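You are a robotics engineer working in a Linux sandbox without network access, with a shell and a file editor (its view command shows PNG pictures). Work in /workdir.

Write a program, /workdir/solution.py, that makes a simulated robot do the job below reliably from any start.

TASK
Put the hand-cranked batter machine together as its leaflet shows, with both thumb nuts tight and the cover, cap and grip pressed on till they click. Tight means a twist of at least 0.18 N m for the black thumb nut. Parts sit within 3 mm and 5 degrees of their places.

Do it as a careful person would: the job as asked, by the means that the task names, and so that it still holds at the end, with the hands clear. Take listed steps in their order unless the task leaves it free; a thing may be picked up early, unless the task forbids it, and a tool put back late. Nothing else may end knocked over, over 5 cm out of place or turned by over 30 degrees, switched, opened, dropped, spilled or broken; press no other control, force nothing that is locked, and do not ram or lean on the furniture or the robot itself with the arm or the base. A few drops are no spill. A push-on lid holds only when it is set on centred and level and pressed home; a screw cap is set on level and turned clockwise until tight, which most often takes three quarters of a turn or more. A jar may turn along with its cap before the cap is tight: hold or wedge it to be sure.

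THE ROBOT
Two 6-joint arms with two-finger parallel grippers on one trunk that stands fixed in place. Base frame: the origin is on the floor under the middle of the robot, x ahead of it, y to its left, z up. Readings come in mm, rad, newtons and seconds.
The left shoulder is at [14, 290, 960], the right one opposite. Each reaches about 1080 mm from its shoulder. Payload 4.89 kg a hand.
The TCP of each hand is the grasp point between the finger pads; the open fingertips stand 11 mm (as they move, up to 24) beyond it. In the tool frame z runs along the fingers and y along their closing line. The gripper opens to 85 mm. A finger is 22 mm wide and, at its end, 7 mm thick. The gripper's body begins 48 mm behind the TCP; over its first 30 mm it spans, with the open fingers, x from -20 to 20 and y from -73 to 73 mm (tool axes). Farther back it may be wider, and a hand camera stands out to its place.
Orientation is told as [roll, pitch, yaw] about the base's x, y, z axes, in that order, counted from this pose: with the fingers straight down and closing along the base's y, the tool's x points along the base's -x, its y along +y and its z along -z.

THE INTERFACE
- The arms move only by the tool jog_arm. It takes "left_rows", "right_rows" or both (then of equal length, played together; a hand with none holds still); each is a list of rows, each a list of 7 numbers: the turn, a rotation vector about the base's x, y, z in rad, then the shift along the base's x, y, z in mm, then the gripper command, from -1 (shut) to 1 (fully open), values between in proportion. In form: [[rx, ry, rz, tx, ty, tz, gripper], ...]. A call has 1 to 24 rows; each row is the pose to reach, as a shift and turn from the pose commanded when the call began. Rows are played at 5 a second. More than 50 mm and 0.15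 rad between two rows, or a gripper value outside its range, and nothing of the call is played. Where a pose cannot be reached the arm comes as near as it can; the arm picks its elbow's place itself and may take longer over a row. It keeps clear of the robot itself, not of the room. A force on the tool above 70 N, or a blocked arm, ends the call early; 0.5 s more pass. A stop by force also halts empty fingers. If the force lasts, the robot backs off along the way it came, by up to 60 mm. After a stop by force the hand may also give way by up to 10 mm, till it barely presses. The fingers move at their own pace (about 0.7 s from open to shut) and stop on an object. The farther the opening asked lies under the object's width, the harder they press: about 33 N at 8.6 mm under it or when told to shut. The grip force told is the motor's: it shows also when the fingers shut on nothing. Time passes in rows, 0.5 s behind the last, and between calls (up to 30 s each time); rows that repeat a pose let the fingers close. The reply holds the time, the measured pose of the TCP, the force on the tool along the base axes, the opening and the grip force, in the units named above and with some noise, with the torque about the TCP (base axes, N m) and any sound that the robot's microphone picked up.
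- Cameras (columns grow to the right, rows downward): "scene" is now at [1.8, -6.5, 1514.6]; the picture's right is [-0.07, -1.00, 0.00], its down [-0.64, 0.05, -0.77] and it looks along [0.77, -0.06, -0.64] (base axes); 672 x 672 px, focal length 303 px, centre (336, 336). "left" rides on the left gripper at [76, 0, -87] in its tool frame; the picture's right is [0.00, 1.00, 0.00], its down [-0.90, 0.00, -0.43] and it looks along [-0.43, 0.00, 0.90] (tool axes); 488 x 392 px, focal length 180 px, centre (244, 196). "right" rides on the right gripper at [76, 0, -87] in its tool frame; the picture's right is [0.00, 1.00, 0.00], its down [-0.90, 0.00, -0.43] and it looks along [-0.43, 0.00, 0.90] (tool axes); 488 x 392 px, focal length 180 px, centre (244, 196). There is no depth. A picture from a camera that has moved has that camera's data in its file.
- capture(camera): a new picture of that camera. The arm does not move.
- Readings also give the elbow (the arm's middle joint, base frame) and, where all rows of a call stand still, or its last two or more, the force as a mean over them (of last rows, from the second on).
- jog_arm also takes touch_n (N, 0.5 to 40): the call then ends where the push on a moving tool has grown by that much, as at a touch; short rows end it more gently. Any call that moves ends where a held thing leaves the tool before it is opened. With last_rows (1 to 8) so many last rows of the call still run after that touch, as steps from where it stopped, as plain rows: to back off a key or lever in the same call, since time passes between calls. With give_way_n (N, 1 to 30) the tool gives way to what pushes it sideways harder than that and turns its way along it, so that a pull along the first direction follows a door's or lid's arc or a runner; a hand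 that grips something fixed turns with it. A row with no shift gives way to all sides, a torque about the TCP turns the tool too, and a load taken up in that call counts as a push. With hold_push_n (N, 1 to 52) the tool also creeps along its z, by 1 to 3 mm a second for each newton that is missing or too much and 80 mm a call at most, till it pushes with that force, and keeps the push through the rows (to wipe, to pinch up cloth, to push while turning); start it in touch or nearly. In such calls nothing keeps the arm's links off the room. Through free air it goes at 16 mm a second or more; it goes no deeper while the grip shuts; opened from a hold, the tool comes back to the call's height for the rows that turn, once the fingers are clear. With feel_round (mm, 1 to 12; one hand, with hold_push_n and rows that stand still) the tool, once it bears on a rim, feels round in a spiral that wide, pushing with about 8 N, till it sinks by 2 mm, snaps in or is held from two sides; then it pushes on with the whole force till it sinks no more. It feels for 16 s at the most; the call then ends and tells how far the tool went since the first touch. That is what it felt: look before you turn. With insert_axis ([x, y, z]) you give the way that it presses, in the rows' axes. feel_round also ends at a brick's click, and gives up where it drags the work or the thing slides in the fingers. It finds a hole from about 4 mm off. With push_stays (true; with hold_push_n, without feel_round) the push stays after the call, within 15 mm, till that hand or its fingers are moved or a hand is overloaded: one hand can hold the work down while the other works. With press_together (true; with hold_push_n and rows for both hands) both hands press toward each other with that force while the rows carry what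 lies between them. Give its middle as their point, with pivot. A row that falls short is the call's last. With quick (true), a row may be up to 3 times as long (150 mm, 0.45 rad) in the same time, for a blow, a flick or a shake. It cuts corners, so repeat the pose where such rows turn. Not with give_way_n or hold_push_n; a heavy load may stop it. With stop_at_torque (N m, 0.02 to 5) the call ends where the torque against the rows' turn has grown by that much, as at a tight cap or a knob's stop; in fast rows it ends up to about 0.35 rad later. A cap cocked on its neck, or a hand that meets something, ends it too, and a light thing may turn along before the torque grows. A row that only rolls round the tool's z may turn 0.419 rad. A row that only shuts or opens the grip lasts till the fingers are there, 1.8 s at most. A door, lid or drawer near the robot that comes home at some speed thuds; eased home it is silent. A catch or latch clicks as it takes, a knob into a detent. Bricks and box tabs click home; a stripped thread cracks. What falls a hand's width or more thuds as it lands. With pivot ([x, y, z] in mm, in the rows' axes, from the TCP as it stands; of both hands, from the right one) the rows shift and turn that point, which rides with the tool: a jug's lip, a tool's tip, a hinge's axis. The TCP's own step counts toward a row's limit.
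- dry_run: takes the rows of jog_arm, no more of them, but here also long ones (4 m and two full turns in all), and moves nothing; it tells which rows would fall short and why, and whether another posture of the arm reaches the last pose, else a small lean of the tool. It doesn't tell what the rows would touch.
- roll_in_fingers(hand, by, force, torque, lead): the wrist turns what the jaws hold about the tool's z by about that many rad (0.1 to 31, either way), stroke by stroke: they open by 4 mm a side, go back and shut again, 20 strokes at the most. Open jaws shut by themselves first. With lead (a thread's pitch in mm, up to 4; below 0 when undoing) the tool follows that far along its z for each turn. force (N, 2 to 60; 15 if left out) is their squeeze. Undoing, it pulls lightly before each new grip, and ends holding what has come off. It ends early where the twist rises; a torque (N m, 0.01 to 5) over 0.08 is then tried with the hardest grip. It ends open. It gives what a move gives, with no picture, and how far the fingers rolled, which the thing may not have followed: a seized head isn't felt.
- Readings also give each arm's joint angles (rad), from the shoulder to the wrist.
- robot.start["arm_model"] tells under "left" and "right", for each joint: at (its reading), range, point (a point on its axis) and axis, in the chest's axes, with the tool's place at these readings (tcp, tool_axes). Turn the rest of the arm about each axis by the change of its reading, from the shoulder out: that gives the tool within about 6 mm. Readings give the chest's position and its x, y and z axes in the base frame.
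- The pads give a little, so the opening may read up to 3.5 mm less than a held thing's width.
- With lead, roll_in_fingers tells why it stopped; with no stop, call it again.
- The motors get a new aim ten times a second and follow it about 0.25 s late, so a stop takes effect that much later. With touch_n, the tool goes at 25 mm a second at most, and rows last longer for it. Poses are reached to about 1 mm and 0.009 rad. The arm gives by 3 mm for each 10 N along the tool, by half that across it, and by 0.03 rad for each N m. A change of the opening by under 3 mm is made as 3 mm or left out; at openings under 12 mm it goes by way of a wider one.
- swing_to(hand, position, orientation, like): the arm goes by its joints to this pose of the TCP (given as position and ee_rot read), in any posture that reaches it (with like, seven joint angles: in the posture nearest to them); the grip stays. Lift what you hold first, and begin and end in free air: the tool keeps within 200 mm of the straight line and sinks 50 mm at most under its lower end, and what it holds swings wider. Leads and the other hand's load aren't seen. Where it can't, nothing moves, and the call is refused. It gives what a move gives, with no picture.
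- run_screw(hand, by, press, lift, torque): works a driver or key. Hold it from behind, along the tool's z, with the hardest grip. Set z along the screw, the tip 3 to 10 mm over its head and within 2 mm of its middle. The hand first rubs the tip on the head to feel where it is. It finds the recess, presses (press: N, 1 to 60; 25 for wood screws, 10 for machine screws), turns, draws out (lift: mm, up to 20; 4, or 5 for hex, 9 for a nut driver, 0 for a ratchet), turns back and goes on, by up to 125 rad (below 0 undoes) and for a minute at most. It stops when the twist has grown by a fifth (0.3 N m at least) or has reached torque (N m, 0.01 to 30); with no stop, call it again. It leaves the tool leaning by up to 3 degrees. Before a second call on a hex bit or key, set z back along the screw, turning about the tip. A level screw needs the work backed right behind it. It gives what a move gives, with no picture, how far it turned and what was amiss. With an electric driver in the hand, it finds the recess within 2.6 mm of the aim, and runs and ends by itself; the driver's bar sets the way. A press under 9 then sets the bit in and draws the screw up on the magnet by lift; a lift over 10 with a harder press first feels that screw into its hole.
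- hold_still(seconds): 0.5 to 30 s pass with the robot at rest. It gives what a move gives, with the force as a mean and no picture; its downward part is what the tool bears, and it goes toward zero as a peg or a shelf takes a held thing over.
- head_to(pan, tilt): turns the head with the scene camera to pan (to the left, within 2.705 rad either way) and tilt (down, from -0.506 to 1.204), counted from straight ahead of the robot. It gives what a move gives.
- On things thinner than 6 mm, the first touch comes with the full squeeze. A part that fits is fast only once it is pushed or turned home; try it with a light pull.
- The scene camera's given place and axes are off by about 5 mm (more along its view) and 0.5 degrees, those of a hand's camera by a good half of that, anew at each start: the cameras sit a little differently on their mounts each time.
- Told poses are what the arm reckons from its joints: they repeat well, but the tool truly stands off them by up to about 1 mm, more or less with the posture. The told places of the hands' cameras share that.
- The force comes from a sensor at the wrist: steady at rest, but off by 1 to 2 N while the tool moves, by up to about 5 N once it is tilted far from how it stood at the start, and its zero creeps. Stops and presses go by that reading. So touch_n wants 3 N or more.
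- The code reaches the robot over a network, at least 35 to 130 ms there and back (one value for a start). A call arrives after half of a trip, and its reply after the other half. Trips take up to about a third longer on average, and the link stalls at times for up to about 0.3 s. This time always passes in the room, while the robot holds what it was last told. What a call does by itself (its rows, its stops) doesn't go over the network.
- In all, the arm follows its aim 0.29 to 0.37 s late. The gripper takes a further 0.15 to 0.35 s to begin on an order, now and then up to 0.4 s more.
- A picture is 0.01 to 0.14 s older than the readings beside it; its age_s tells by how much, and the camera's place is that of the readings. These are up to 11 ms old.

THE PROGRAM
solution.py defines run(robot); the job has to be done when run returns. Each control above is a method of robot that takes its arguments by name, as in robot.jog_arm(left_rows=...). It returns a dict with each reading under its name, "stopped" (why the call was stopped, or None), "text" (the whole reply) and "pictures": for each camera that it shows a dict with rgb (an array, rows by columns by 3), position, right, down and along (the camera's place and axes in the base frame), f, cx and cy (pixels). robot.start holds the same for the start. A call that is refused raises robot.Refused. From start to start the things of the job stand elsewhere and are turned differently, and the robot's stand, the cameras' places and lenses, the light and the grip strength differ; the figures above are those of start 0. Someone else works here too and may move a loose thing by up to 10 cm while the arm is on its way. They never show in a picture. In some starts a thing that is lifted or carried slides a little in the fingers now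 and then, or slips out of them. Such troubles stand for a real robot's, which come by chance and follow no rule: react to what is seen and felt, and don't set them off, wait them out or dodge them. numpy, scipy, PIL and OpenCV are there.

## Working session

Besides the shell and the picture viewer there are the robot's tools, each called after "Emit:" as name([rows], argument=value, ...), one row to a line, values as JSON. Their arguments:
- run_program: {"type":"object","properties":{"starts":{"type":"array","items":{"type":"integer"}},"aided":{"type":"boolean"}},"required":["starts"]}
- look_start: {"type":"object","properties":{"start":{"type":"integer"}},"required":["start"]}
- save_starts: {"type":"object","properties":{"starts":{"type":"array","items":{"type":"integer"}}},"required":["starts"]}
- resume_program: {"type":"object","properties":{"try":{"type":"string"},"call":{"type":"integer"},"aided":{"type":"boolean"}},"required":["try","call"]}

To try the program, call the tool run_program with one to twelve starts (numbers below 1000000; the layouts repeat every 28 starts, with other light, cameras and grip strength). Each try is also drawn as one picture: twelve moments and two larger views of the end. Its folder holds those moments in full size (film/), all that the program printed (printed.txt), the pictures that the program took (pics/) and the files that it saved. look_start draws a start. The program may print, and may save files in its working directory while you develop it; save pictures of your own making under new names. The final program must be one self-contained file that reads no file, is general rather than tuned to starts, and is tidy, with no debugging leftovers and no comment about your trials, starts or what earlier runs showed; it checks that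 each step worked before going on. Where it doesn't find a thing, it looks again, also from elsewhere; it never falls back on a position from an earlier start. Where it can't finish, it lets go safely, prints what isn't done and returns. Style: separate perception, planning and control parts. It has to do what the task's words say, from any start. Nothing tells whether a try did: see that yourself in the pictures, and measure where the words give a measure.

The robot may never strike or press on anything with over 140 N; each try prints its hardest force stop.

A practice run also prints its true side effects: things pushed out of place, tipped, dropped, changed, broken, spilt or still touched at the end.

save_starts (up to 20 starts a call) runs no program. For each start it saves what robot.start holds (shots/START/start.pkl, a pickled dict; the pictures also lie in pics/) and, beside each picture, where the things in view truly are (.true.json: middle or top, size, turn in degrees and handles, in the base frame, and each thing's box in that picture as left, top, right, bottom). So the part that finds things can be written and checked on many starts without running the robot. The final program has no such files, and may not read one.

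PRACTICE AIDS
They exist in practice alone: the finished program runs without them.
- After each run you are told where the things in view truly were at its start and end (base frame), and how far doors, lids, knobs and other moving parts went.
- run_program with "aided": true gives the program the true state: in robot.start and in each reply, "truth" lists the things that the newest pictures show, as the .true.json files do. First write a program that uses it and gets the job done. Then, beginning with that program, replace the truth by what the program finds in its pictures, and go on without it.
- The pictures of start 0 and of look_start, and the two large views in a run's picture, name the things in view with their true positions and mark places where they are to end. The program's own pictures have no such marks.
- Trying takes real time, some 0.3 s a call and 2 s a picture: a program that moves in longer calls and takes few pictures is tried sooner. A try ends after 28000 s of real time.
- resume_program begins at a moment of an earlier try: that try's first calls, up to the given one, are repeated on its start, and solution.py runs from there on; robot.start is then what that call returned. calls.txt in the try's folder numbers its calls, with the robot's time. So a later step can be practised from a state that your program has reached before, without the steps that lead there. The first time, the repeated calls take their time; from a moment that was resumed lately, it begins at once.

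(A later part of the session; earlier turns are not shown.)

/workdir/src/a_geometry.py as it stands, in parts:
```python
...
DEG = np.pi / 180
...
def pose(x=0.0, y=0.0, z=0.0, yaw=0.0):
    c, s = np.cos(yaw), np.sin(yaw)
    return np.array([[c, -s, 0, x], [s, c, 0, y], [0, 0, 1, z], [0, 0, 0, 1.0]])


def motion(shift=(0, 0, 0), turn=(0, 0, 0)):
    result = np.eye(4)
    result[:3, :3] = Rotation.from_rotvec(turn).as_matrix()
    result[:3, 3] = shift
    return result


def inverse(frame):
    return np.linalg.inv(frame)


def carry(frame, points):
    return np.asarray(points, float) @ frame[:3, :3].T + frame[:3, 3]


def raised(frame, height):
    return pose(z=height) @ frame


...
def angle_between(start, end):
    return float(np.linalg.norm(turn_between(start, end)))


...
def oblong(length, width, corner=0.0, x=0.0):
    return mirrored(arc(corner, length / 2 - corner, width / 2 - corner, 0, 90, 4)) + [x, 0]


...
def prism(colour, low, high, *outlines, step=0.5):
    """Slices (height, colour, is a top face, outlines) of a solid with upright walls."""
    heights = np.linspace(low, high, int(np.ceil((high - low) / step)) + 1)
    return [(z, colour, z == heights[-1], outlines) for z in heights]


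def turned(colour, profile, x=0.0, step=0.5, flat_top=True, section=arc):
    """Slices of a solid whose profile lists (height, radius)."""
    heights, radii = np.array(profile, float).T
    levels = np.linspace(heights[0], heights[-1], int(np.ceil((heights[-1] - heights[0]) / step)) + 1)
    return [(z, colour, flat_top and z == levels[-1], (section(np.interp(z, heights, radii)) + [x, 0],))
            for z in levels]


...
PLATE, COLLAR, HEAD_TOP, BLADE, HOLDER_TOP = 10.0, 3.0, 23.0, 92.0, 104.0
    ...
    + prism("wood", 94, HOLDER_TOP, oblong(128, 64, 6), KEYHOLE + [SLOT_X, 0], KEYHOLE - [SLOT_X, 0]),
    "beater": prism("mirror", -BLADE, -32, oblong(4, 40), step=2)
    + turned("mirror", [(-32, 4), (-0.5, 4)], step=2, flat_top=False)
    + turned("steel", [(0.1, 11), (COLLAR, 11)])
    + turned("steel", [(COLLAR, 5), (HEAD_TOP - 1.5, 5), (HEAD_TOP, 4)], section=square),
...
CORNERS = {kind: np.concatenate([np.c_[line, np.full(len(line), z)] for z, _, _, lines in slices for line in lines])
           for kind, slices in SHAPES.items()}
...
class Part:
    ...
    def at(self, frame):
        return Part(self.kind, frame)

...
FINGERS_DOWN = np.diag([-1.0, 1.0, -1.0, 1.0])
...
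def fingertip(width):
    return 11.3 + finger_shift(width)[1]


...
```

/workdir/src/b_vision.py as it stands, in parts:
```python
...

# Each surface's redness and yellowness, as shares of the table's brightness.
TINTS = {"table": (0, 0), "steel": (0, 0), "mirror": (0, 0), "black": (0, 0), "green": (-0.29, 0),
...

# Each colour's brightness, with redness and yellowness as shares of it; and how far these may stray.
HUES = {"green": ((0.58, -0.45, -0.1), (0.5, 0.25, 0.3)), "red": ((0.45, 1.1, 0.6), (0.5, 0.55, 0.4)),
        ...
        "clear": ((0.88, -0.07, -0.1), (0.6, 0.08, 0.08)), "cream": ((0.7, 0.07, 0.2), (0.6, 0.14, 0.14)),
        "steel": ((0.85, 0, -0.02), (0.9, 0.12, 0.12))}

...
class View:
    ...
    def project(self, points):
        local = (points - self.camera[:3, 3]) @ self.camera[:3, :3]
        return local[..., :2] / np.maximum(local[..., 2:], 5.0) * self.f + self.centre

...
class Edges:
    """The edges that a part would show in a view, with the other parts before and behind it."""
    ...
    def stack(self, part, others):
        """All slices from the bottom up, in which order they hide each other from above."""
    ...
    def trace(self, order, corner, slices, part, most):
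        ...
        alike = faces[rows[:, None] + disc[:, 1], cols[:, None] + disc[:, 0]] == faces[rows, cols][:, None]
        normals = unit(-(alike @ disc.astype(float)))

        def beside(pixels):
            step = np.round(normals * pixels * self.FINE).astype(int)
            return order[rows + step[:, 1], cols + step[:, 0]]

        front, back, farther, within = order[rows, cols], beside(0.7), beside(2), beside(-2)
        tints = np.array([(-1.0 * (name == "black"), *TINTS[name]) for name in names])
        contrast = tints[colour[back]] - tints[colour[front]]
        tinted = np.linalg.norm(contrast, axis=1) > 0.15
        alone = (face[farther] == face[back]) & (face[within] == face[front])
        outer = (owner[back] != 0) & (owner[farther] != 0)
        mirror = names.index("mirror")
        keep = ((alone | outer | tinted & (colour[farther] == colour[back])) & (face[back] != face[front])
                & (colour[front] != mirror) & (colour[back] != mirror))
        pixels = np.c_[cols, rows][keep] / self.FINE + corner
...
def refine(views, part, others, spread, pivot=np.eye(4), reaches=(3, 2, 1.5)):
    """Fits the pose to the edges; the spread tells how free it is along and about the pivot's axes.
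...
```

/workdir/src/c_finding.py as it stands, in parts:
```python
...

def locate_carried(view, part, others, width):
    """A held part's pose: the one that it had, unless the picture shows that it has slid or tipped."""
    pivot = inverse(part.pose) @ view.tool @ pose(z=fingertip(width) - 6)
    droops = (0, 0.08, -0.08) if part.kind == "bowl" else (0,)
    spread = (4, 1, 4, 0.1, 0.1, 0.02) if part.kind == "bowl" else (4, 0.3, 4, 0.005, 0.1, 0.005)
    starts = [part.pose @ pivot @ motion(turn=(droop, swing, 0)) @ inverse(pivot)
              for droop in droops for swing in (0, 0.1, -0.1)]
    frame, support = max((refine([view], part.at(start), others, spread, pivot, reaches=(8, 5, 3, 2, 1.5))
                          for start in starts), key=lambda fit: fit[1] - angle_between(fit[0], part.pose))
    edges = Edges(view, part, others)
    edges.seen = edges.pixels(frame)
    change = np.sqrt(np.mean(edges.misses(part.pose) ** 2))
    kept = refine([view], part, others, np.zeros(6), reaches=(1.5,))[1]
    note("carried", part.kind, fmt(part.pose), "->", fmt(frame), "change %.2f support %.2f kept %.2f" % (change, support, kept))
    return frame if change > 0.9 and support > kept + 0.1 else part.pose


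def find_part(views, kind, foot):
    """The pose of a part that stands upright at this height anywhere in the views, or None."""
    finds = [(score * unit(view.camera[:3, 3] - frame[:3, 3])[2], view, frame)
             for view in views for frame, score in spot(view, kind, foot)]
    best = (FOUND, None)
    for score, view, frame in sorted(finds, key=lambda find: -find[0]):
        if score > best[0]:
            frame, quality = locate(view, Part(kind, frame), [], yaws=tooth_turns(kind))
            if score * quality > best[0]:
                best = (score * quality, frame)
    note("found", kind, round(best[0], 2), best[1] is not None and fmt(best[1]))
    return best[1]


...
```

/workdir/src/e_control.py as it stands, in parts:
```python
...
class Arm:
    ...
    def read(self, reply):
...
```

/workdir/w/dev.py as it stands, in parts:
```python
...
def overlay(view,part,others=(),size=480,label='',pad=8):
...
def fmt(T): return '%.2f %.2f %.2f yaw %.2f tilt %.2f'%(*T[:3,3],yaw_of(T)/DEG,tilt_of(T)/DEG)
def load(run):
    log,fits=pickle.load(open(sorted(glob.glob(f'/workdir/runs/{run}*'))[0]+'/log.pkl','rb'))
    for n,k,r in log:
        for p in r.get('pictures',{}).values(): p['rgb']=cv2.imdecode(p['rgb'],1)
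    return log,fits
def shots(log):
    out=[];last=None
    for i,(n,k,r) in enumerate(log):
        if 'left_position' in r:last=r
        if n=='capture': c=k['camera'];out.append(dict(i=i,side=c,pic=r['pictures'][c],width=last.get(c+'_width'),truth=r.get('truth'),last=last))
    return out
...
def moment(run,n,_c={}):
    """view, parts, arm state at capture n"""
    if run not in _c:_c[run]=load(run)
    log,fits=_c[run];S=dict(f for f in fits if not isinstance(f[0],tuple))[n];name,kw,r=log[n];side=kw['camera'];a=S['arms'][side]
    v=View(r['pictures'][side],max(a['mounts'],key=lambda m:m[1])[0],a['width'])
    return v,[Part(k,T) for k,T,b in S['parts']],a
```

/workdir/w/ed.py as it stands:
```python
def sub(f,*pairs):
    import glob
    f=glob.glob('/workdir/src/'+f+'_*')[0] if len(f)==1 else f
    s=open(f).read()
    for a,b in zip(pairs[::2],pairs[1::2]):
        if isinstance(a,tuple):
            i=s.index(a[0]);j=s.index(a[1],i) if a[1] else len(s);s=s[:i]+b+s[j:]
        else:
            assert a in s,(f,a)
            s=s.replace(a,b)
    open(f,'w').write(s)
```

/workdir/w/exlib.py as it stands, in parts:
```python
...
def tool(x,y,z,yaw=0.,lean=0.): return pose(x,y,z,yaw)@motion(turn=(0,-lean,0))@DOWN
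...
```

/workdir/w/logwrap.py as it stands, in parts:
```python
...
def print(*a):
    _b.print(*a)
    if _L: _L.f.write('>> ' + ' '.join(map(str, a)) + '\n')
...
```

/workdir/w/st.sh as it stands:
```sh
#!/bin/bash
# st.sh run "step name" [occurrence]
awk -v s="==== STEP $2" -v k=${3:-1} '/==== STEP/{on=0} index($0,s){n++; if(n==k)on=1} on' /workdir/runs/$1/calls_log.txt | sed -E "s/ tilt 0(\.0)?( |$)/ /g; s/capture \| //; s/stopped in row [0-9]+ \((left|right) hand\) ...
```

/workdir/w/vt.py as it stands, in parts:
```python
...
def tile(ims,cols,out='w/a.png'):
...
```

```bash
cd /workdir && bash w/st.sh 017_start10 "left thumb nut" 1 220 | head -70
```

```text
   ==== STEP left thumb nut
   plan nut ('left', 51.5) 696.6 -33.7 769.2 yaw 15.0 tilt 10.0 room 13 cost 6.2 set yaw -20
#46 92s l n1  p 824.1,-20.8,929.5 r 0.002,0.176,1.483 F 0.3,-0.5,-0.7 T 0.06,0.05,-0.01 w85.0 
#47 94s l n1  p 824,-20.9,929.9 r 0.002,0.178,1.483 F 0.3,-0.4,-0.5 T 0.04,0.05,-0.02 w51.1 
#48 97s l n13  p 696.8,-33.9,814.4 r 0.002,-0.178,0.263 F -0.9,-0.3,0.3 T 0.03,-0.11,0 w51.1 
#49 TRUE 700,-33 z740 yaw -70 | TRUE 613,7 z740 yaw -77 
   sight nut 700.0 -32.8 740.0 yaw 0.0 q 0.91 moved 0.8
#50 98s l n1  p 695.8,-33.9,803.8 r 0,-0.178,0.265 F -1.3,-0.1,1.2 T 0.02,-0.15,-0.01 w51.1 
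#51 100s l n7 touch_=8.0 p 695.9,-34.2,769.7 r 0,-0.178,0.265 F -0.9,0.4,0.3 T -0.04,-0.1,-0.02 w51.1 
#52 102s l n1  p 695.9,-34.2,769.8 r 0,-0.178,0.263 F -1,0.1,0.9 T -0.03,-0.12,-0.01 w27.7 
#53 TRUE 700,-34 z740 yaw -69 | TRUE 613,7 z740 yaw -77 
   gripped nut 700.3 -32.9 740.0 yaw 0.1 q 0.90 nominal 700.0 -32.9 740.0 yaw 0.1 
#54 103s l n2  p 696.1,-33.9,783.9 r 0,-0.178,0.265 F -1.1,-0.2,0.4 T 0.04,-0.15,-0.02 w27.7 
#55 108s l n12  p 829.5,81.3,940.3 r 0.002,-0.176,-0.353 F -0.9,0,0.6 T 0,-0.11,0 w27.7 
#56 TRUE 834,79 z910 yaw -105 | TRUE 613,7 z740 yaw -77 
   carried nut 833.4 80.3 910.1 yaw -35.2 tilt 0.5 -> 834.1 80.1 909.3 yaw -35.2 tilt 0.6 change 0.16 support 1.00 kept 1.00
   sight bridge 823.6 -23.6 864.0 yaw -95.2 q 0.87 moved 0.3
   goal 833.0 79.9 874.0 yaw -35.2 tool 828.8 81.5 904.0 yaw -20.2 tilt 10.0
#57 109s l n1  p 829,81.3,940.1 r 0.002,-0.176,-0.353 F -0.8,-0.3,0 T 0.04,-0.11,0.01 w27.7 
#58 110s l n2  p 828.7,81.3,921.2 r 0.002,-0.176,-0.353 F -0.9,-0.2,0.4 T 0.03,-0.09,0.01 w27.7 
#59 112s l n6 touch_=5.0 p 828.6,81.4,911.3 r 0,-0.176,-0.353 F -0.8,-0.8,0.4 T 0.09,-0.1,0.02 w27.7 {'touch'}
   gap [-0.2 -0.1 -0.2]
#60 116s l n17  p 836.7,81.9,910.9 r -0.002,-0.172,-2.553 F -0.6,0,-1.3 T -0.01,-0.01,-0.02 w27.7 
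#61 118s l n1  p 836.7,81.9,910.9 r -0.002,-0.173,-2.552 F 0.1,-0.1,-0.5 T 0,0.03,-0.02 w41.7 
#62 119s l n3  p 832.7,79.4,909 r 0.004,0.002,-2.555 F -0.6,-0.6,0.2 T 0.09,-0.08,-0.01 w41.7 
#63 122s l n13  p 833,79.8,908.6 r 0,-0.002,2.536 F 0,-1,-0.3 T 0.14,-0.01,0 w41.7 
#64 124s l n1  p 832.9,79.4,908.7 r 0,-0.002,2.536 F -0.3,-0.4,-0.3 T 0.04,-0.03,0.01 w27.3 
#65 127s l n14 stop_a=0.1 p 832.7,79.7,907.4 r 0.002,0,-3.077 F -0.1,-0.6,0.1 T 0.02,-0.03,0.03 w26.9 
#66 129s l n1  p 832.7,79.6,907.4 r 0.002,0,-3.075 F -0.4,-0.4,-0.1 T 0.05,-0.06,0.01 w39.8 
#67 132s l n14  p 832.9,80,908.5 r 0.002,0,2.534 F -0.4,-0.3,0.1 T 0.04,-0.05,0 w39.8 
#68 133s l n1  p 832.7,79.6,908.4 r 0.003,0,2.532 F -0.5,-0.4,0 T 0.04,-0.04,0 w27.7 
#69 138s l n14 stop_a=0.1 p 832.7,79.9,907.3 r 0.002,0,-3.077 F -0.3,-0.6,-0.3 T 0.08,-0.06,0.02 w27.7 
#70 139s l n1  p 832.7,79.9,907.3 r 0.002,0,-3.077 F -0.6,-0.9,-0.3 T 0.12,-0.09,0 w40.2 
#71 142s l n14  p 832.8,80,907.2 r 0.001,-0.002,2.539 F -0.2,0,-0.5 T 0,-0.01,-0.01 w40.2 
#72 144s l n1  p 832.7,79.8,907.3 r 0.002,0,2.529 F -0.3,-0.2,-0.4 T 0,-0.02,0.03 w28.1 
#73 147s l n14 stop_a=0.1 p 832.9,79.7,906.2 r 0.002,-0.002,-3.074 F -0.4,0.1,-0.3 T -0.01,-0.04,0.02 w28.1 
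#74 148s l n1  p 832.9,79.6,906.2 r 0.002,-0.002,-3.075 F 0,-0.2,-0.7 T 0.04,-0.01,-0.01 w40.6 
#75 152s l n14  p 833,80.2,905.2 r 0.002,0,2.536 F -0.2,-0.4,0.2 T 0.06,-0.03,-0.01 w40.6 
#76 153s l n1  p 832.8,79.8,905.4 r 0.003,0,2.532 F 0.1,-0.6,-0.2 T 0.05,0.02,-0.04 w27.3 
#77 157s l n14 stop_a=0.1 p 832.7,79.6,904.6 r 0.003,0.003,-3.077 F -0.3,-0.6,0.2 T -0.01,-0.12,0 w27.3 
#78 159s l n1  p 832.6,79.6,904.6 r 0.003,0.004,-3.075 F -0.9,0.2,-0.2 T -0.02,-0.12,-0.02 w39.8 
#79 162s l n14  p 833.1,80,905 r 0.002,-0.002,2.532 F -0.6,0.1,-0.7 T -0.01,-0.09,0 w39.8 
#80 164s l n1  p 832.9,79.7,905.1 r 0.004,-0.002,2.531 F -0.9,0.3,-0.4 T -0.02,-0.11,0 w27.7 
#81 168s l n14 stop_a=0.1 p 832.8,79.8,903.8 r 0.002,0,-3.079 F -0.1,-0.4,-0.3 T -0.05,-0.01,0.02 w27.7 
#82 169s l n1  p 832.8,79.8,903.9 r 0.002,0,-3.079 F -0.1,0.2,-0.2 T -0.02,-0.01,-0.01 w40.2 
#83 173s l n14  p 833.1,80,903.5 r 0.002,-0.002,2.538 F -0.8,0,-0.5 T 0,-0.13,-0.01 w40.2 
#84 174s l n1  p 832.9,79.7,903.7 r 0.002,-0.002,2.538 F -0.8,-0.2,-0.3 T 0.02,-0.12,-0.02 w28.1 
#85 178s l n10 stop_a=0.1 p 832.8,79.7,903.1 r 0,0,-1.215 F -0.4,0,-0.4 T 0.03,-0.07,-0.01 w28.1 
#86 179s l n1  p 832.8,79.7,903.1 r 0,0,-1.215 F -0.6,0,-0.2 T 0,-0.09,0 w40.6 
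#87 206s l n1 by=25.0 lead=1.25 torque=0.3 p 832.9,79.4,902.3 r 0,-0.004,-1.319 F -0.2,0.1,-0.3 T -0.01,-0.04,-0.01 w42.5 {'the twist at the wrist rose to the torque asked for', 'fingers rolled': 3.944, 'strokes': 4}
#88 207s l n4  p 833,79.4,937.2 r 0,-0.004,-1.319 F -0.4,-0.5,-0.4 T 0.1,-0.05,-0.01 w42.5 
#89 TRUE 833,79 z874 yaw -121 | TRUE 613,7 z740 yaw -77 
   seated nut 832.5 83.2 874.0 yaw -35.2 q 0.44 off 3.3 0.0
```

```bash
cd /workdir && grep -h "gap" runs/016*/calls_log.txt runs/017*/calls_log.txt | tr '\n' ' ' | sed 's/  */ /g'; echo; python - <<'E'
exec(open('w/dev.py').read())
log,f=load('017_start7')
print(log[58][2]['text'][:1500])
v,P,a=moment('017_start6',165);p=P.pop(a['part']);p.pose=v.tool@inverse(a['hold'])
ims=[overlay(v,p,P,pad=25,label='nominal'),overlay(v,p.at(raised(p.pose,-5)),P,pad=25,label='5 down')]
print(fmt(p.pose),fmt(v.tool@FINGERS_DOWN))
tile(ims,2)
E
```

```text
 gap [ 0.5 0.2 11.6] gap after feel [-1.5 -1.3 6. ] gap [ 1. -0.5 12.2] gap after feel [-2.5 -0.9 5.6] gap [-0.2 0.3 11.1] gap after feel [-2. 1.5 2.6] gap [0.3 0.4 0.6] gap [ 0.4 -0.2 22.2] gap after feel [ 0.3 1.5 -0. ] gap [ 0. -0.8 -0.1] gap [0.3 0.8 3.5] gap after feel [-0.2 1.5 -0.1] gap [ 0.3 -0.5 0.1] gap [0. 0.9 0.1] gap [0.2 0. 0.3] gap [ 0.4 -0.2 -0.1] gap [ 0.3 0.2 10.4] gap after feel [ 0.4 -0.5 -0.4] gap [ 0.3 -0.3 0.2] gap [-0.3 -0.1 0.9] gap [-0. -0.2 2.2] gap [-0. -0.1 0.8] gap [-0.1 0.1 0.4] gap [ 0.5 -0. -0. ] gap [ 0.5 0.1 -0.1] gap [-0.1 1.2 0.7] gap [0.2 0.4 0.4] gap [-0. -0.4 0.2] gap [ 0.4 -0.3 -0.2] gap [-0. 0.1 0.1] gap [0.4 0.5 0.1] gap [-0.3 0.1 -0.2] gap [-0.2 -0.9 9.7] gap after feel [ 0.9 -2. -0.4] gap [-0.2 -0.1 -0.2] gap [-0.4 0.8 1.4] gap [ 0. -0.5 -0.3] gap [ 0.7 0.6 21.4] gap after feel [ 0.8 0.9 -0.3] gap [-0.5 0.3 2.7] gap after feel [-0.7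 0.7 -0.2] gap [0.1 0.5 2.1] gap [-0.1 -0.1 0.2] gap [-1.00e-01 3.00e-01 1.07e+02] gap after feel [ -1.1 4.4 105.1] gap [ 0.2 -0. 102. ] gap after feel [ -1. 3.8 100. ] gap [-1.000e-01 5.000e-01 1.019e+02] gap after feel [-3.7 2.5 99.4] gap [-0.4 0.4 0.3] gap [ 0.3 -0.2 -0.1] gap [ 0.5 -0.4 1.5] 
time_s: 115.4
left_position: [808.9, 53.1, 911.7]
left_ee_rot: [-0.005, 0.002, -0.297]
left_force: [0.7, -0.7, -0.3]
left_wrist_torque: [-0.02, -0.02, 0.01]
left_width: 27.1
left_finger_force: 34.9
left_joint angles: [0.293, 0.915, 0.0, 0.824, 1.738, 1.566, -0.005]
left_elbow: [379.9, 315.9, 1218.9]
right_position: [520.1, -399.7, 1029.9]
right_ee_rot: [0.0, 0.0, 0.0]
right_force: [0.0, 0.7, 0.9]
right_wrist_torque: [-0.09, -0.02, 0.01]
right_width: 85.1
right_finger_force: 0.1
right_joint angles: [-0.251, -0.082, 0.0, 1.943, 1.859, 1.571, -0.251]
right_elbow: [28.1, -405.2, 1384.0]
left joints allow a turn about the tool's z of: [2.967, -2.967]
chest position: [-0.1, -0.0, 960.1]
chest axes: [[1.0, 0.0, -0.0001], [0.0, 1.0, 0.0], [0.0001, 0.0, 1.0]]
head pan, tilt: [-0.094, 0.658]
stopped in row 6 (left hand): the force on the tool changed by as much as was asked; the commanded pose now lies on the row's line, as far along as the tool got
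765.11 -43.37 994.08 yaw -89.67 tilt 0.18 761.43 -43.48 1026.02 yaw 0.27 tilt 10.18
```

View /workdir/w/a.png

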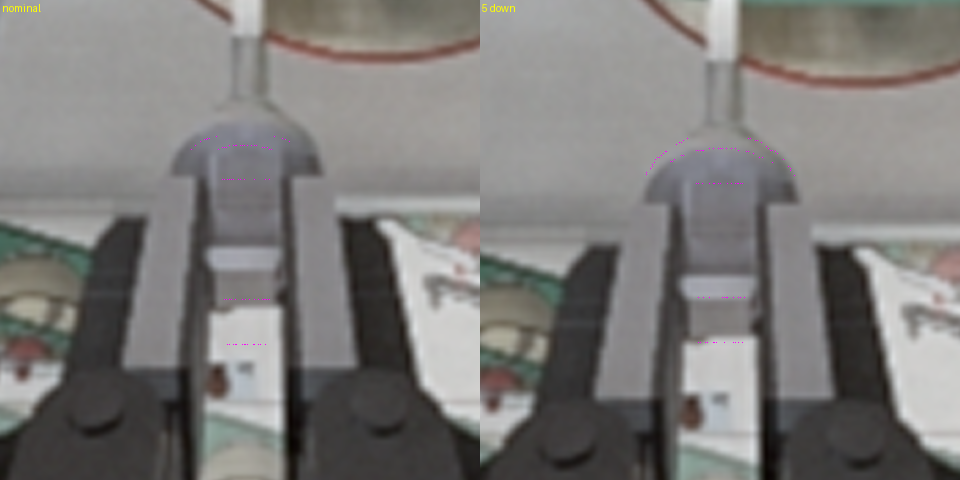

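```bash
cd /workdir && grep -B1 "carried beater" runs/016*/calls_log.txt runs/017*/calls_log.txt | grep '#' | sed -E 's/.calls_log.txt-#/ /' | cut -c6-130; sed -i 's/"beater": prism("mirror", -BLADE/"beater": prism("steel", -BLADE/' src/a_geometry.py; python - <<'E'
exec(open('w/dev.py').read())
import re
ims=[]
for d in ['016_start17','017_start1','017_start6']:
    L=open(f'runs/{d}/calls_log.txt').read().splitlines()
    ns=[int(L[i-1][1:].split()[0]) for i,l in enumerate(L) if 'carried beater' in l]
    for n in ns[:4]:
        v,P,a=moment(d,n);p=P.pop(a['part']);p.pose=v.tool@inverse(a['hold'])
        ims.append(overlay(v,p,P,pad=12,label=f'{d} {n}',size=400))
tile(ims,4)
E
```

```text
016_start17 255 capture | TRUE 743,-5 z902 yaw -88 tilt 0 | TRUE 938,-411 z752 yaw -55 tilt 0
016_start17 274 capture | TRUE 743,-5 z782 yaw -89 tilt 0 | TRUE 745,-87 z902 yaw -88 tilt 0
017_start1 144 capture | TRUE 802,4 z902 yaw -110 tilt 0 | TRUE 906,-375 z752 yaw -112 tilt 0
017_start1 163 capture | TRUE 803,5 z782 yaw -110 tilt 0 | TRUE 776,-70 z901 yaw -109 tilt 0
017_start6 146 capture | TRUE 763,37 z902 yaw -89 tilt 0 | TRUE 875,-416 z752 yaw -95 tilt 0
017_start6 165 capture | TRUE 764,38 z782 yaw -90 tilt 0 | TRUE 765,-43 z897 yaw -90 tilt 0
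017_start6 172 capture | TRUE 764,38 z782 yaw -90 tilt 0 | TRUE 779,-45 z884 yaw -90 tilt 3
017_start6 179 capture | TRUE 764,38 z782 yaw -90 tilt 0 | TRUE 785,-45 z888 yaw -90 tilt 10
```

View /workdir/w/a.png

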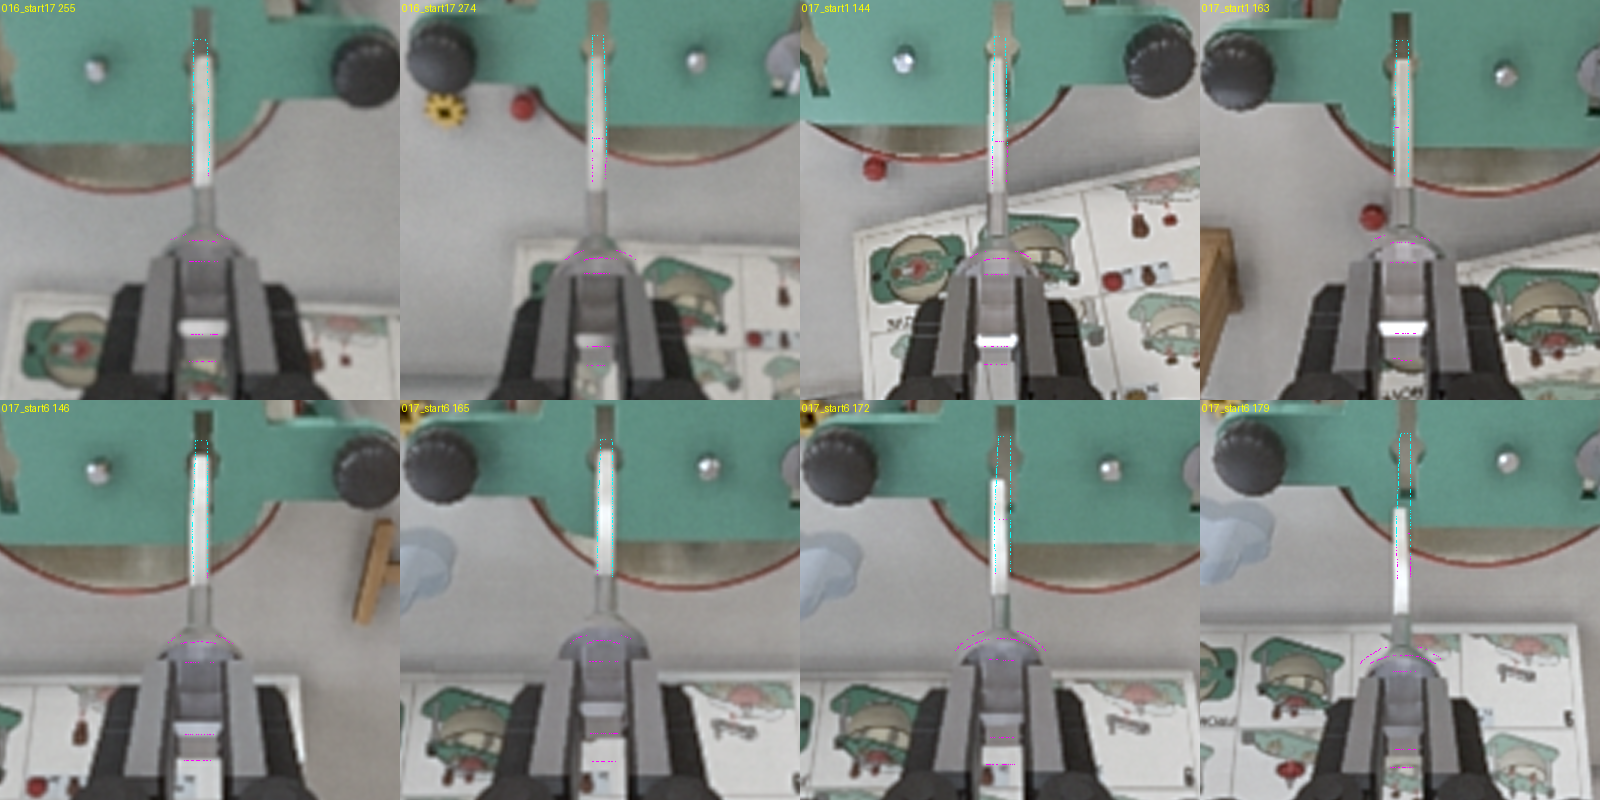

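```bash
cd /workdir && python - <<'E'
exec(open('w/dev.py').read())
log,f=load('017_start6')
S=[s for s in shots(log) if s['i']>185]
ims=[]
for s in S[:8]:
    b=[t for t in s['truth'] if 'paddle' in t['name'] and t['tilt']>30]
    if not b: continue
    if not ims: print(b)
    v,P,a=moment('017_start6',s['i']);c=np.array(b[0]['centre'],float)
    x,y=np.meshgrid(np.arange(-75,75,.3),np.arange(-75,75,.3));g=np.stack([c[0]-y,c[1]-x,0*x+745],-1)
    im=cv2.remap(v.rgb,v.project(g).astype('f4'),None,cv2.INTER_CUBIC)
    print(s['i'],v.camera[:3,3])
    ims.append(Image.fromarray((np.clip(im*.65,0,1)**.8*255).astype('u1')))
print([t for t in S[0]['truth'] if 'paddle' in t['name']][:1])
tile(ims[:3],3)
E
```

```text
[{'name': 'paddle beater', 'centre': [708.0, -368.0, 750.0], 'size': [22.0, 40.0, 115.0], 'yaw': 76.0, 'tilt': 89, 'foot_top_z': [732.0, 769.0]}]
192 [ 703.45 -147.75 1114.17]
194 [ 803.72 -349.02 1114.12]
199 [ 721.75   21.36 1114.22]
201 [ 702.15  201.45 1113.42]
206 [ 781.75 -407.02  991.11]
215 [ 703.73 -147.82 1113.92]
217 [ 803.63 -348.21 1113.42]
220 [ 722.74   21.46 1113.92]
[{'name': 'paddle beater', 'centre': [764.0, 38.0, 839.0], 'size': [22.0, 40.0, 115.0], 'yaw': -90.0, 'tilt': 0, 'foot_top_z': [782.0, 897.0]}]
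```

View /workdir/w/a.png

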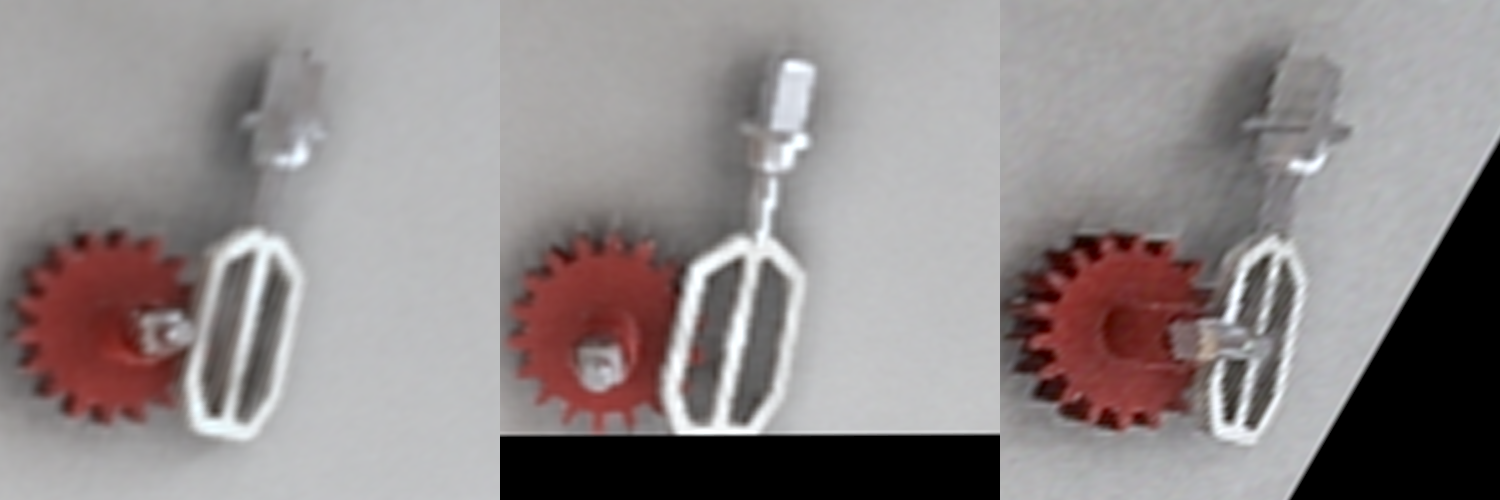

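```bash
cd /workdir && python - <<'E'
exec(open('w/ed.py').read())
sub('a',('    "beater": prism("steel", -BLADE','    + turned("steel", [(0.1, 11)'),
'''    "beater": turned("white", [(-BLADE, 11), (-79, 20), (-42, 20), (-30.5, 4)], step=1, flat_top=False,
                     section=lambda half: oblong(4.6, 2 * half))
    + turned("mirror", [(-30, 3.5), (-10.5, 3.5), (-10, 7), (-0.5, 7)], step=1, flat_top=False)
''')
sub('b',("# Each surface's redness","# Each colour's brightness"),
'''# How each surface differs from the table in brightness (where that is sure), redness and yellowness.
TINTS = {"table": (0, 0, 0), "steel": (0, 0, 0), "mirror": (0, 0, 0), "black": (-1, 0, 0), "white": (0.8, 0, 0),
         "green": (0, -0.29, 0), "red": (0, 0.6, 0.3), "gold": (0, 0.15, 0.42), "wood": (0, 0.3, 0.38),
         "brown": (0, 0.29, 0.29), "cream": (0, 0.05, 0.17), "clear": (0, -0.06, -0.09)}

''',
'"steel": ((0.85, 0, -0.02), (0.9, 0.12, 0.12))}','"steel": ((0.85, 0, -0.02), (0.9, 0.12, 0.12)), "white": ((1.4, 0, 0), (0.45, 0.12, 0.12))}',
'np.array([(-1.0 * (name == "black"), *TINTS[name]) for name in names])','np.array(list(TINTS.values()))')
exec(open('w/dev.py').read())
ims=[]
for d in ['016_start17','017_start1','017_start6']:
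    L=open(f'runs/{d}/calls_log.txt').read().splitlines()
    ns=[int(L[i-1][1:].split()[0]) for i,l in enumerate(L) if 'carried beater' in l]
    for n in ns[:2]:
        v,P,a=moment(d,n);p=P.pop(a['part']);p.pose=v.tool@inverse(a['hold'])
        if n==165:p.pose=raised(p.pose,-5)
        ims.append(overlay(v,p,P,pad=8,label=f'{d} {n}',size=700).crop((230,0,470,700)))
W=Image.new('RGB',(240*6,700))
for i,m in enumerate(ims):W.paste(m,(240*i,0))
W.save('w/a.png')
E
```

```text
(no output)
```

View /workdir/w/a.png

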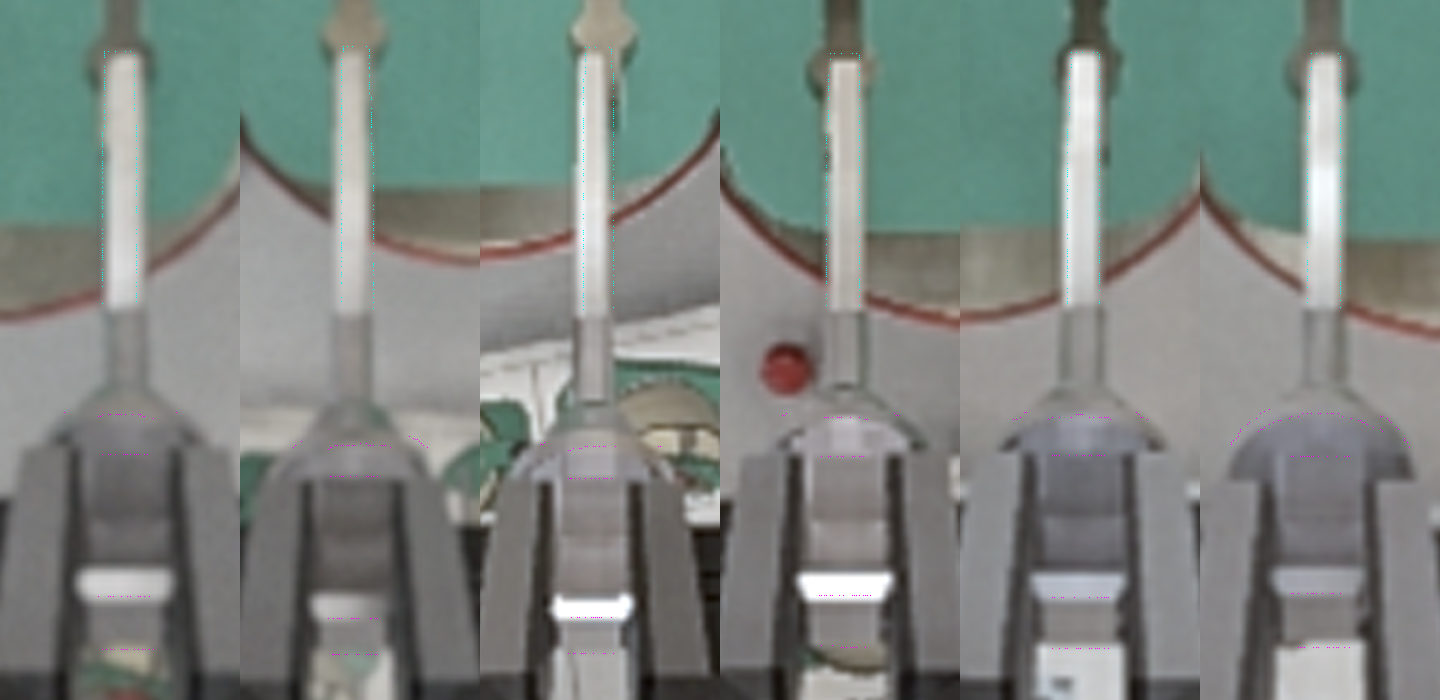

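```bash
cd /workdir && python - <<'E'
exec(open('w/ed.py').read())
sub('a','turned("mirror", [(-30, 3.5)','turned("steel", [(-30, 3.5)')
sub('c',("def locate_carried","def find_part"),
'''def likeliest_slip(edges, frame, pivot, spread, count):
    """The best of so many random slips about the pivot: the part's pose after it, and its score."""
    draws = np.random.default_rng(0).normal(size=(count, 6))
    shifts, turns = np.split(draws * spread, 2, axis=1)
    points = np.einsum("nij,pj->pni", Rotation.from_rotvec(turns).as_matrix(), carry(inverse(pivot), edges.points))
    strength = edges.strength(edges.view.project(carry(frame @ pivot, points + shifts)))
    scores = np.tanh(strength / 0.06).sum(0) - 1.5 * (draws ** 2).sum(1)
    best = scores.argmax()
    return frame @ pivot @ motion(shifts[best], turns[best]) @ inverse(pivot), scores[best]


def locate_carried(view, part, others, width):
    """A held part's pose: the one that it had, unless the picture shows that it has slid or tipped."""
    pivot = inverse(part.pose) @ view.tool @ pose(z=fingertip(width) - 6)
    firm = (0.4, 0.3, 0.4, 0.004, 0.004, 0.004)
    loose = (2, 0.5, 4, 0.08, 0.08, 0.01) if part.kind == "bowl" else (1, 0.3, 5, 0.004, 0.08, 0.004)
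    edges = Edges(view, part, others, most=400)
    if len(edges.points) < 15:
        return part.pose
    _, firm_score = likeliest_slip(edges, part.pose, pivot, firm, 1000)
    frame, score = likeliest_slip(edges, part.pose, pivot, loose, 12000)
    note("carried", part.kind, fmt(part.pose), "->", fmt(frame), "n %d firm %.0f loose %.0f" % (len(edges.points), firm_score, score))
    if score < firm_score + 10:
        return part.pose
    return refine([view], part.at(frame), others, np.multiply(loose, 0.25), pivot)[0]


''')
E
cat > w/t14.py <<'E'
exec(open('w/dev.py').read())
last=[]
note=lambda *a:last.append(a[-1])
runs=[os.path.basename(d) for p in sys.argv[2:] for d in sorted(glob.glob(f'runs/{p}*'))]
for d in runs:
    L=open(f'runs/{d}/calls_log.txt').read().splitlines();seen=set()
    for i,l in enumerate(L):
        if '==== STEP' in l: step=l
        if 'carried' not in l or step in seen or sys.argv[1] not in l: continue
        seen.add(step);n=int(L[i-1][1:].split()[0])
        v,P,a=moment(d,n);p=P.pop(a['part']);T=v.tool@inverse(a['hold']);pv=v.tool@pose(z=fingertip(a['width'])-6)
        out=[]
        for dz,sw in ((0,0),(2.5,0),(6,0),(0,.07),(4,-.1)):
            A=raised(pv@motion(turn=(0,sw,0))@inverse(pv)@T,dz);t=time.time();F=locate_carried(v,p.at(A),P,a['width'])
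            foot=(0,0,CORNERS[p.kind][:,2].min());e=carry(F,foot)-carry(T,foot);s=last[-1].split()
            out.append('%+4d %s xy%4.1f z%4.1f a%4.1f'%(int(s[5])-int(s[3]),'=' if F is A else '*',np.hypot(*e[:2]),e[2],angle_between(F,T)/DEG))
        print('%s %3d %-6s n%3s'%(d[9:],n,p.kind[:6],s[1]),' |'.join(out))
print(time.time()-t)
E
python w/t14.py "" 016 017
```

```text
17  21 bowl   n298  +67 * xy 4.7 z-4.6 a 3.7 | +89 * xy 5.8 z-3.7 a 4.0 |+133 * xy 4.3 z-4.9 a 3.6 |+109 * xy 5.5 z-3.9 a 3.9 | +56 * xy 6.6 z-3.1 a 4.3
17 147 bridge n375   +1 = xy 0.0 z 0.0 a 0.0 | +69 * xy 0.1 z-0.8 a 0.2 |+174 * xy 0.2 z-1.0 a 0.1 |+136 * xy 0.1 z-0.9 a 0.2 | +70 * xy 0.1 z-0.8 a 0.1
17 165 nut    n100   +0 = xy 0.0 z 0.0 a 0.0 | +26 * xy 0.9 z-1.0 a 0.3 | +90 * xy 0.9 z-1.2 a 1.9 |  +1 = xy 0.8 z-0.0 a 4.0 | +78 * xy 2.2 z-1.9 a 3.2
17 209 nut    n104   +1 = xy 0.0 z-0.0 a 0.0 | +37 * xy 0.6 z-0.4 a 0.7 | +85 * xy 2.4 z-1.7 a 1.4 |  +0 = xy 0.8 z-0.1 a 4.0 | +76 * xy 2.9 z-1.8 a 3.0
17 255 beater n212   +2 = xy 0.0 z 0.0 a 0.0 |  +6 = xy 0.0 z 2.5 a 0.0 | +22 * xy 0.7 z 2.1 a 0.6 | +38 * xy 1.5 z-0.0 a 0.6 | +40 * xy 1.4 z-1.3 a 0.4
17 274 beater n253   +2 = xy 0.0 z 0.0 a 0.0 | +21 * xy 2.2 z 0.1 a 1.1 | +35 * xy 2.7 z-1.6 a 0.2 | +27 * xy 2.4 z-1.1 a 0.5 | +52 * xy 2.7 z-1.6 a 0.3
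17 296 small  n377   +5 = xy 0.0 z 0.0 a 0.0 | +12 * xy 1.0 z-0.6 a 2.8 |+148 * xy 0.9 z-0.6 a 2.4 |  +4 = xy 0.5 z 0.0 a 4.0 | +36 * xy 0.9 z-0.3 a 3.5
17 315 small  n379  +11 * xy 1.0 z-0.7 a 5.2 | +28 * xy 0.0 z 0.7 a 4.7 |+100 * xy 0.5 z 0.0 a 5.0 |  +1 = xy 0.6 z 0.0 a 4.0 | +79 * xy 0.7 z-0.2 a 5.7
17 334 large  n347   +2 = xy 0.0 z-0.0 a 0.0 | +22 * xy 0.6 z 0.4 a 2.1 | +69 * xy 0.5 z-0.3 a 1.1 | +36 * xy 0.6 z-0.7 a 0.7 | +72 * xy 0.3 z 0.7 a 2.1
17 352 cover  n391   +7 = xy 0.0 z 0.0 a 0.0 | +61 * xy 0.2 z-1.3 a 0.7 | +78 * xy 0.3 z-1.0 a 0.8 | +10 * xy 0.2 z-1.3 a 0.7 | +65 * xy 0.1 z-2.1 a 0.4
17 377 crank  n345   +3 = xy 0.0 z 0.0 a 0.0 | +32 * xy 0.1 z-0.8 a 0.6 | +84 * xy 0.3 z-0.1 a 1.2 |  +7 = xy 0.5 z 1.7 a 4.0 | +42 * xy 0.3 z-0.9 a 0.6
17 394 cap    n 75   +1 = xy 0.0 z 0.0 a 0.0 |  +7 = xy 0.0 z 2.5 a 0.0 | +10 * xy 0.7 z 1.5 a 1.0 |  +0 = xy 0.7 z 0.1 a 4.0 | +22 * xy 0.4 z-0.1 a 5.9
17 419 grip   n105   +0 = xy 0.0 z 0.0 a 0.0 | +12 * xy 0.3 z-0.0 a 0.7 | +33 * xy 0.5 z 0.6 a 0.2 |  +1 = xy 1.4 z 0.0 a 4.0 | +28 * xy 0.5 z-0.7 a 0.8
1  21 bowl   n300   -2 = xy 0.0 z 0.0 a 0.0 | +19 * xy 1.3 z 0.1 a 0.6 |+130 * xy 1.0 z 0.6 a 0.5 | +97 * xy 1.1 z 0.4 a 0.6 | +66 * xy 1.2 z 1.0 a 0.6
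1  38 bridge n380   -3 = xy 0.0 z-0.0 a 0.0 | +52 * xy 0.0 z-0.1 a 0.2 |+168 * xy 0.0 z-0.2 a 0.2 |+125 * xy 0.1 z-0.2 a 0.1 | +71 * xy 0.1 z-0.3 a 0.2
1  55 nut    n110   +3 = xy 0.0 z 0.0 a 0.0 | +24 * xy 0.9 z-1.8 a 1.8 | +20 * xy 0.7 z-1.6 a 2.1 |  +1 = xy 0.7 z 0.0 a 4.0 | +24 * xy 1.8 z-2.4 a 4.8
1 100 nut    n105   +0 = xy 0.0 z 0.0 a 0.0 | +18 * xy 0.6 z-0.4 a 2.4 | +63 * xy 0.2 z-0.3 a 2.0 |  +0 = xy 0.7 z 0.0 a 4.0 | +62 * xy 1.0 z-0.7 a 4.9
1 144 beater n239   +3 = xy 0.0 z-0.0 a 0.0 | +21 * xy 5.1 z-5.5 a 1.3 | +25 * xy 2.2 z-1.4 a 0.2 | +14 * xy 4.2 z-4.3 a 1.4 | +35 * xy 4.8 z-4.8 a 1.3
1 163 beater n202   +0 = xy 0.0 z 0.0 a 0.0 | +17 * xy 0.9 z-0.1 a 0.3 | +23 * xy 1.2 z-0.5 a 0.1 | +37 * xy 0.7 z 0.5 a 0.4 | +33 * xy 1.2 z 1.0 a 0.9
1 184 small  n365   +0 = xy 0.0 z 0.0 a 0.0 | +11 * xy 0.2 z 0.3 a 2.3 |+116 * xy 0.4 z-0.1 a 1.8 |  +2 = xy 0.5 z 0.0 a 4.0 | +48 * xy 0.5 z 0.1 a 3.3
1 203 small  n375   +7 = xy 0.0 z 0.0 a 0.0 | +32 * xy 0.5 z-0.1 a 3.1 |+164 * xy 0.4 z 1.1 a 3.0 | +16 * xy 0.5 z-0.2 a 2.6 | +77 * xy 0.5 z-0.1 a 3.3
1 222 large  n349   +1 = xy 0.0 z-0.0 a 0.0 | +24 * xy 1.9 z-0.9 a 5.0 | +65 * xy 2.0 z-0.4 a 6.0 | +32 * xy 0.6 z-0.6 a 0.7 | +82 * xy 2.3 z-1.9 a 4.3
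10  21 bowl   n293   -8 = xy 0.0 z-0.0 a 0.0 | +14 * xy 0.1 z 0.7 a 0.3 |+111 * xy 0.9 z 0.2 a 0.5 | +98 * xy 0.1 z 0.8 a 0.2 | +60 * xy 0.2 z 0.8 a 0.5
10  38 bridge n365   +2 = xy 0.0 z-0.0 a 0.0 | +71 * xy 0.2 z-0.9 a 0.2 |+172 * xy 0.1 z-1.0 a 0.2 |+112 * xy 0.1 z-1.0 a 0.2 | +61 * xy 0.1 z-1.0 a 0.2
10  56 nut    n107   +0 = xy 0.0 z-0.0 a 0.0 | +18 * xy 0.7 z-0.7 a 1.0 | +90 * xy 0.8 z-0.9 a 1.4 |  +1 = xy 0.8 z-0.1 a 4.0 | +70 * xy 1.5 z-1.2 a 3.6
10 101 nut    n 99   +2 = xy 0.0 z 0.0 a 0.0 | +12 * xy 0.2 z-0.4 a 3.6 | +71 * xy 0.3 z-0.3 a 1.4 |  +2 = xy 0.7 z 0.0 a 4.0 | +65 * xy 1.3 z-0.8 a 6.9
6  21 bowl   n271   +0 = xy 0.0 z 0.0 a 0.0 | +32 * xy 0.5 z 0.5 a 0.4 |+142 * xy 0.6 z 0.4 a 0.4 |+104 * xy 0.5 z 0.8 a 0.3 | +67 * xy 0.6 z 0.4 a 0.4
6  38 bridge n380   +1 = xy 0.0 z 0.0 a 0.0 | +85 * xy 0.4 z-0.5 a 0.3 |+195 * xy 0.4 z-0.5 a 0.4 |+141 * xy 0.4 z-0.5 a 0.3 | +69 * xy 0.3 z-0.5 a 0.4
6  56 nut    n108   +1 = xy 0.0 z 0.0 a 0.0 | +14 * xy 0.3 z-0.0 a 0.5 | +81 * xy 0.8 z-0.7 a 1.4 |  +1 = xy 0.8 z-0.0 a 4.0 | +87 * xy 2.1 z-1.2 a 6.0
6 101 nut    n100   +3 = xy 0.0 z-0.0 a 0.0 | +15 * xy 0.2 z 0.9 a 1.7 | +56 * xy 1.9 z-0.4 a 1.9 |  +3 = xy 0.9 z 0.1 a 4.0 | +24 * xy 2.2 z-0.1 a 2.9
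6 146 beater n215   +1 = xy 0.0 z 0.0 a 0.0 | +28 * xy 1.5 z-1.2 a 0.4 | +32 * xy 0.9 z-1.1 a 0.2 | +33 * xy 1.0 z-1.2 a 0.2 | +61 * xy 0.8 z-0.9 a 0.2
6 165 beater n215  +40 * xy 1.6 z-6.8 a 0.1 | +31 * xy 1.2 z-6.5 a 0.2 | +62 * xy 1.4 z-6.8 a 0.4 | +28 * xy 0.7 z-4.8 a 0.4 | +65 * xy 1.1 z-6.4 a 0.2
7  21 bowl   n301   -3 = xy 0.0 z 0.0 a 0.0 | +12 * xy 0.2 z 0.6 a 0.2 | +95 * xy 1.1 z 1.3 a 0.2 | +87 * xy 0.3 z 0.7 a 0.1 | +65 * xy 0.4 z 0.8 a 0.5
7  38 bridge n368   -4 = xy 0.0 z-0.0 a 0.0 | +56 * xy 0.2 z-0.6 a 0.2 |+163 * xy 0.2 z-0.6 a 0.2 |+115 * xy 0.1 z-0.7 a 0.3 | +68 * xy 0.2 z-0.6 a 0.3
7  55 nut    n106   +2 = xy 0.0 z 0.0 a 0.0 | +14 * xy 0.7 z-0.9 a 1.0 | +49 * xy 0.1 z-0.5 a 2.0 |  +3 = xy 0.7 z-0.0 a 4.0 | +41 * xy 1.2 z-0.9 a 6.9
0.23188114166259766
```

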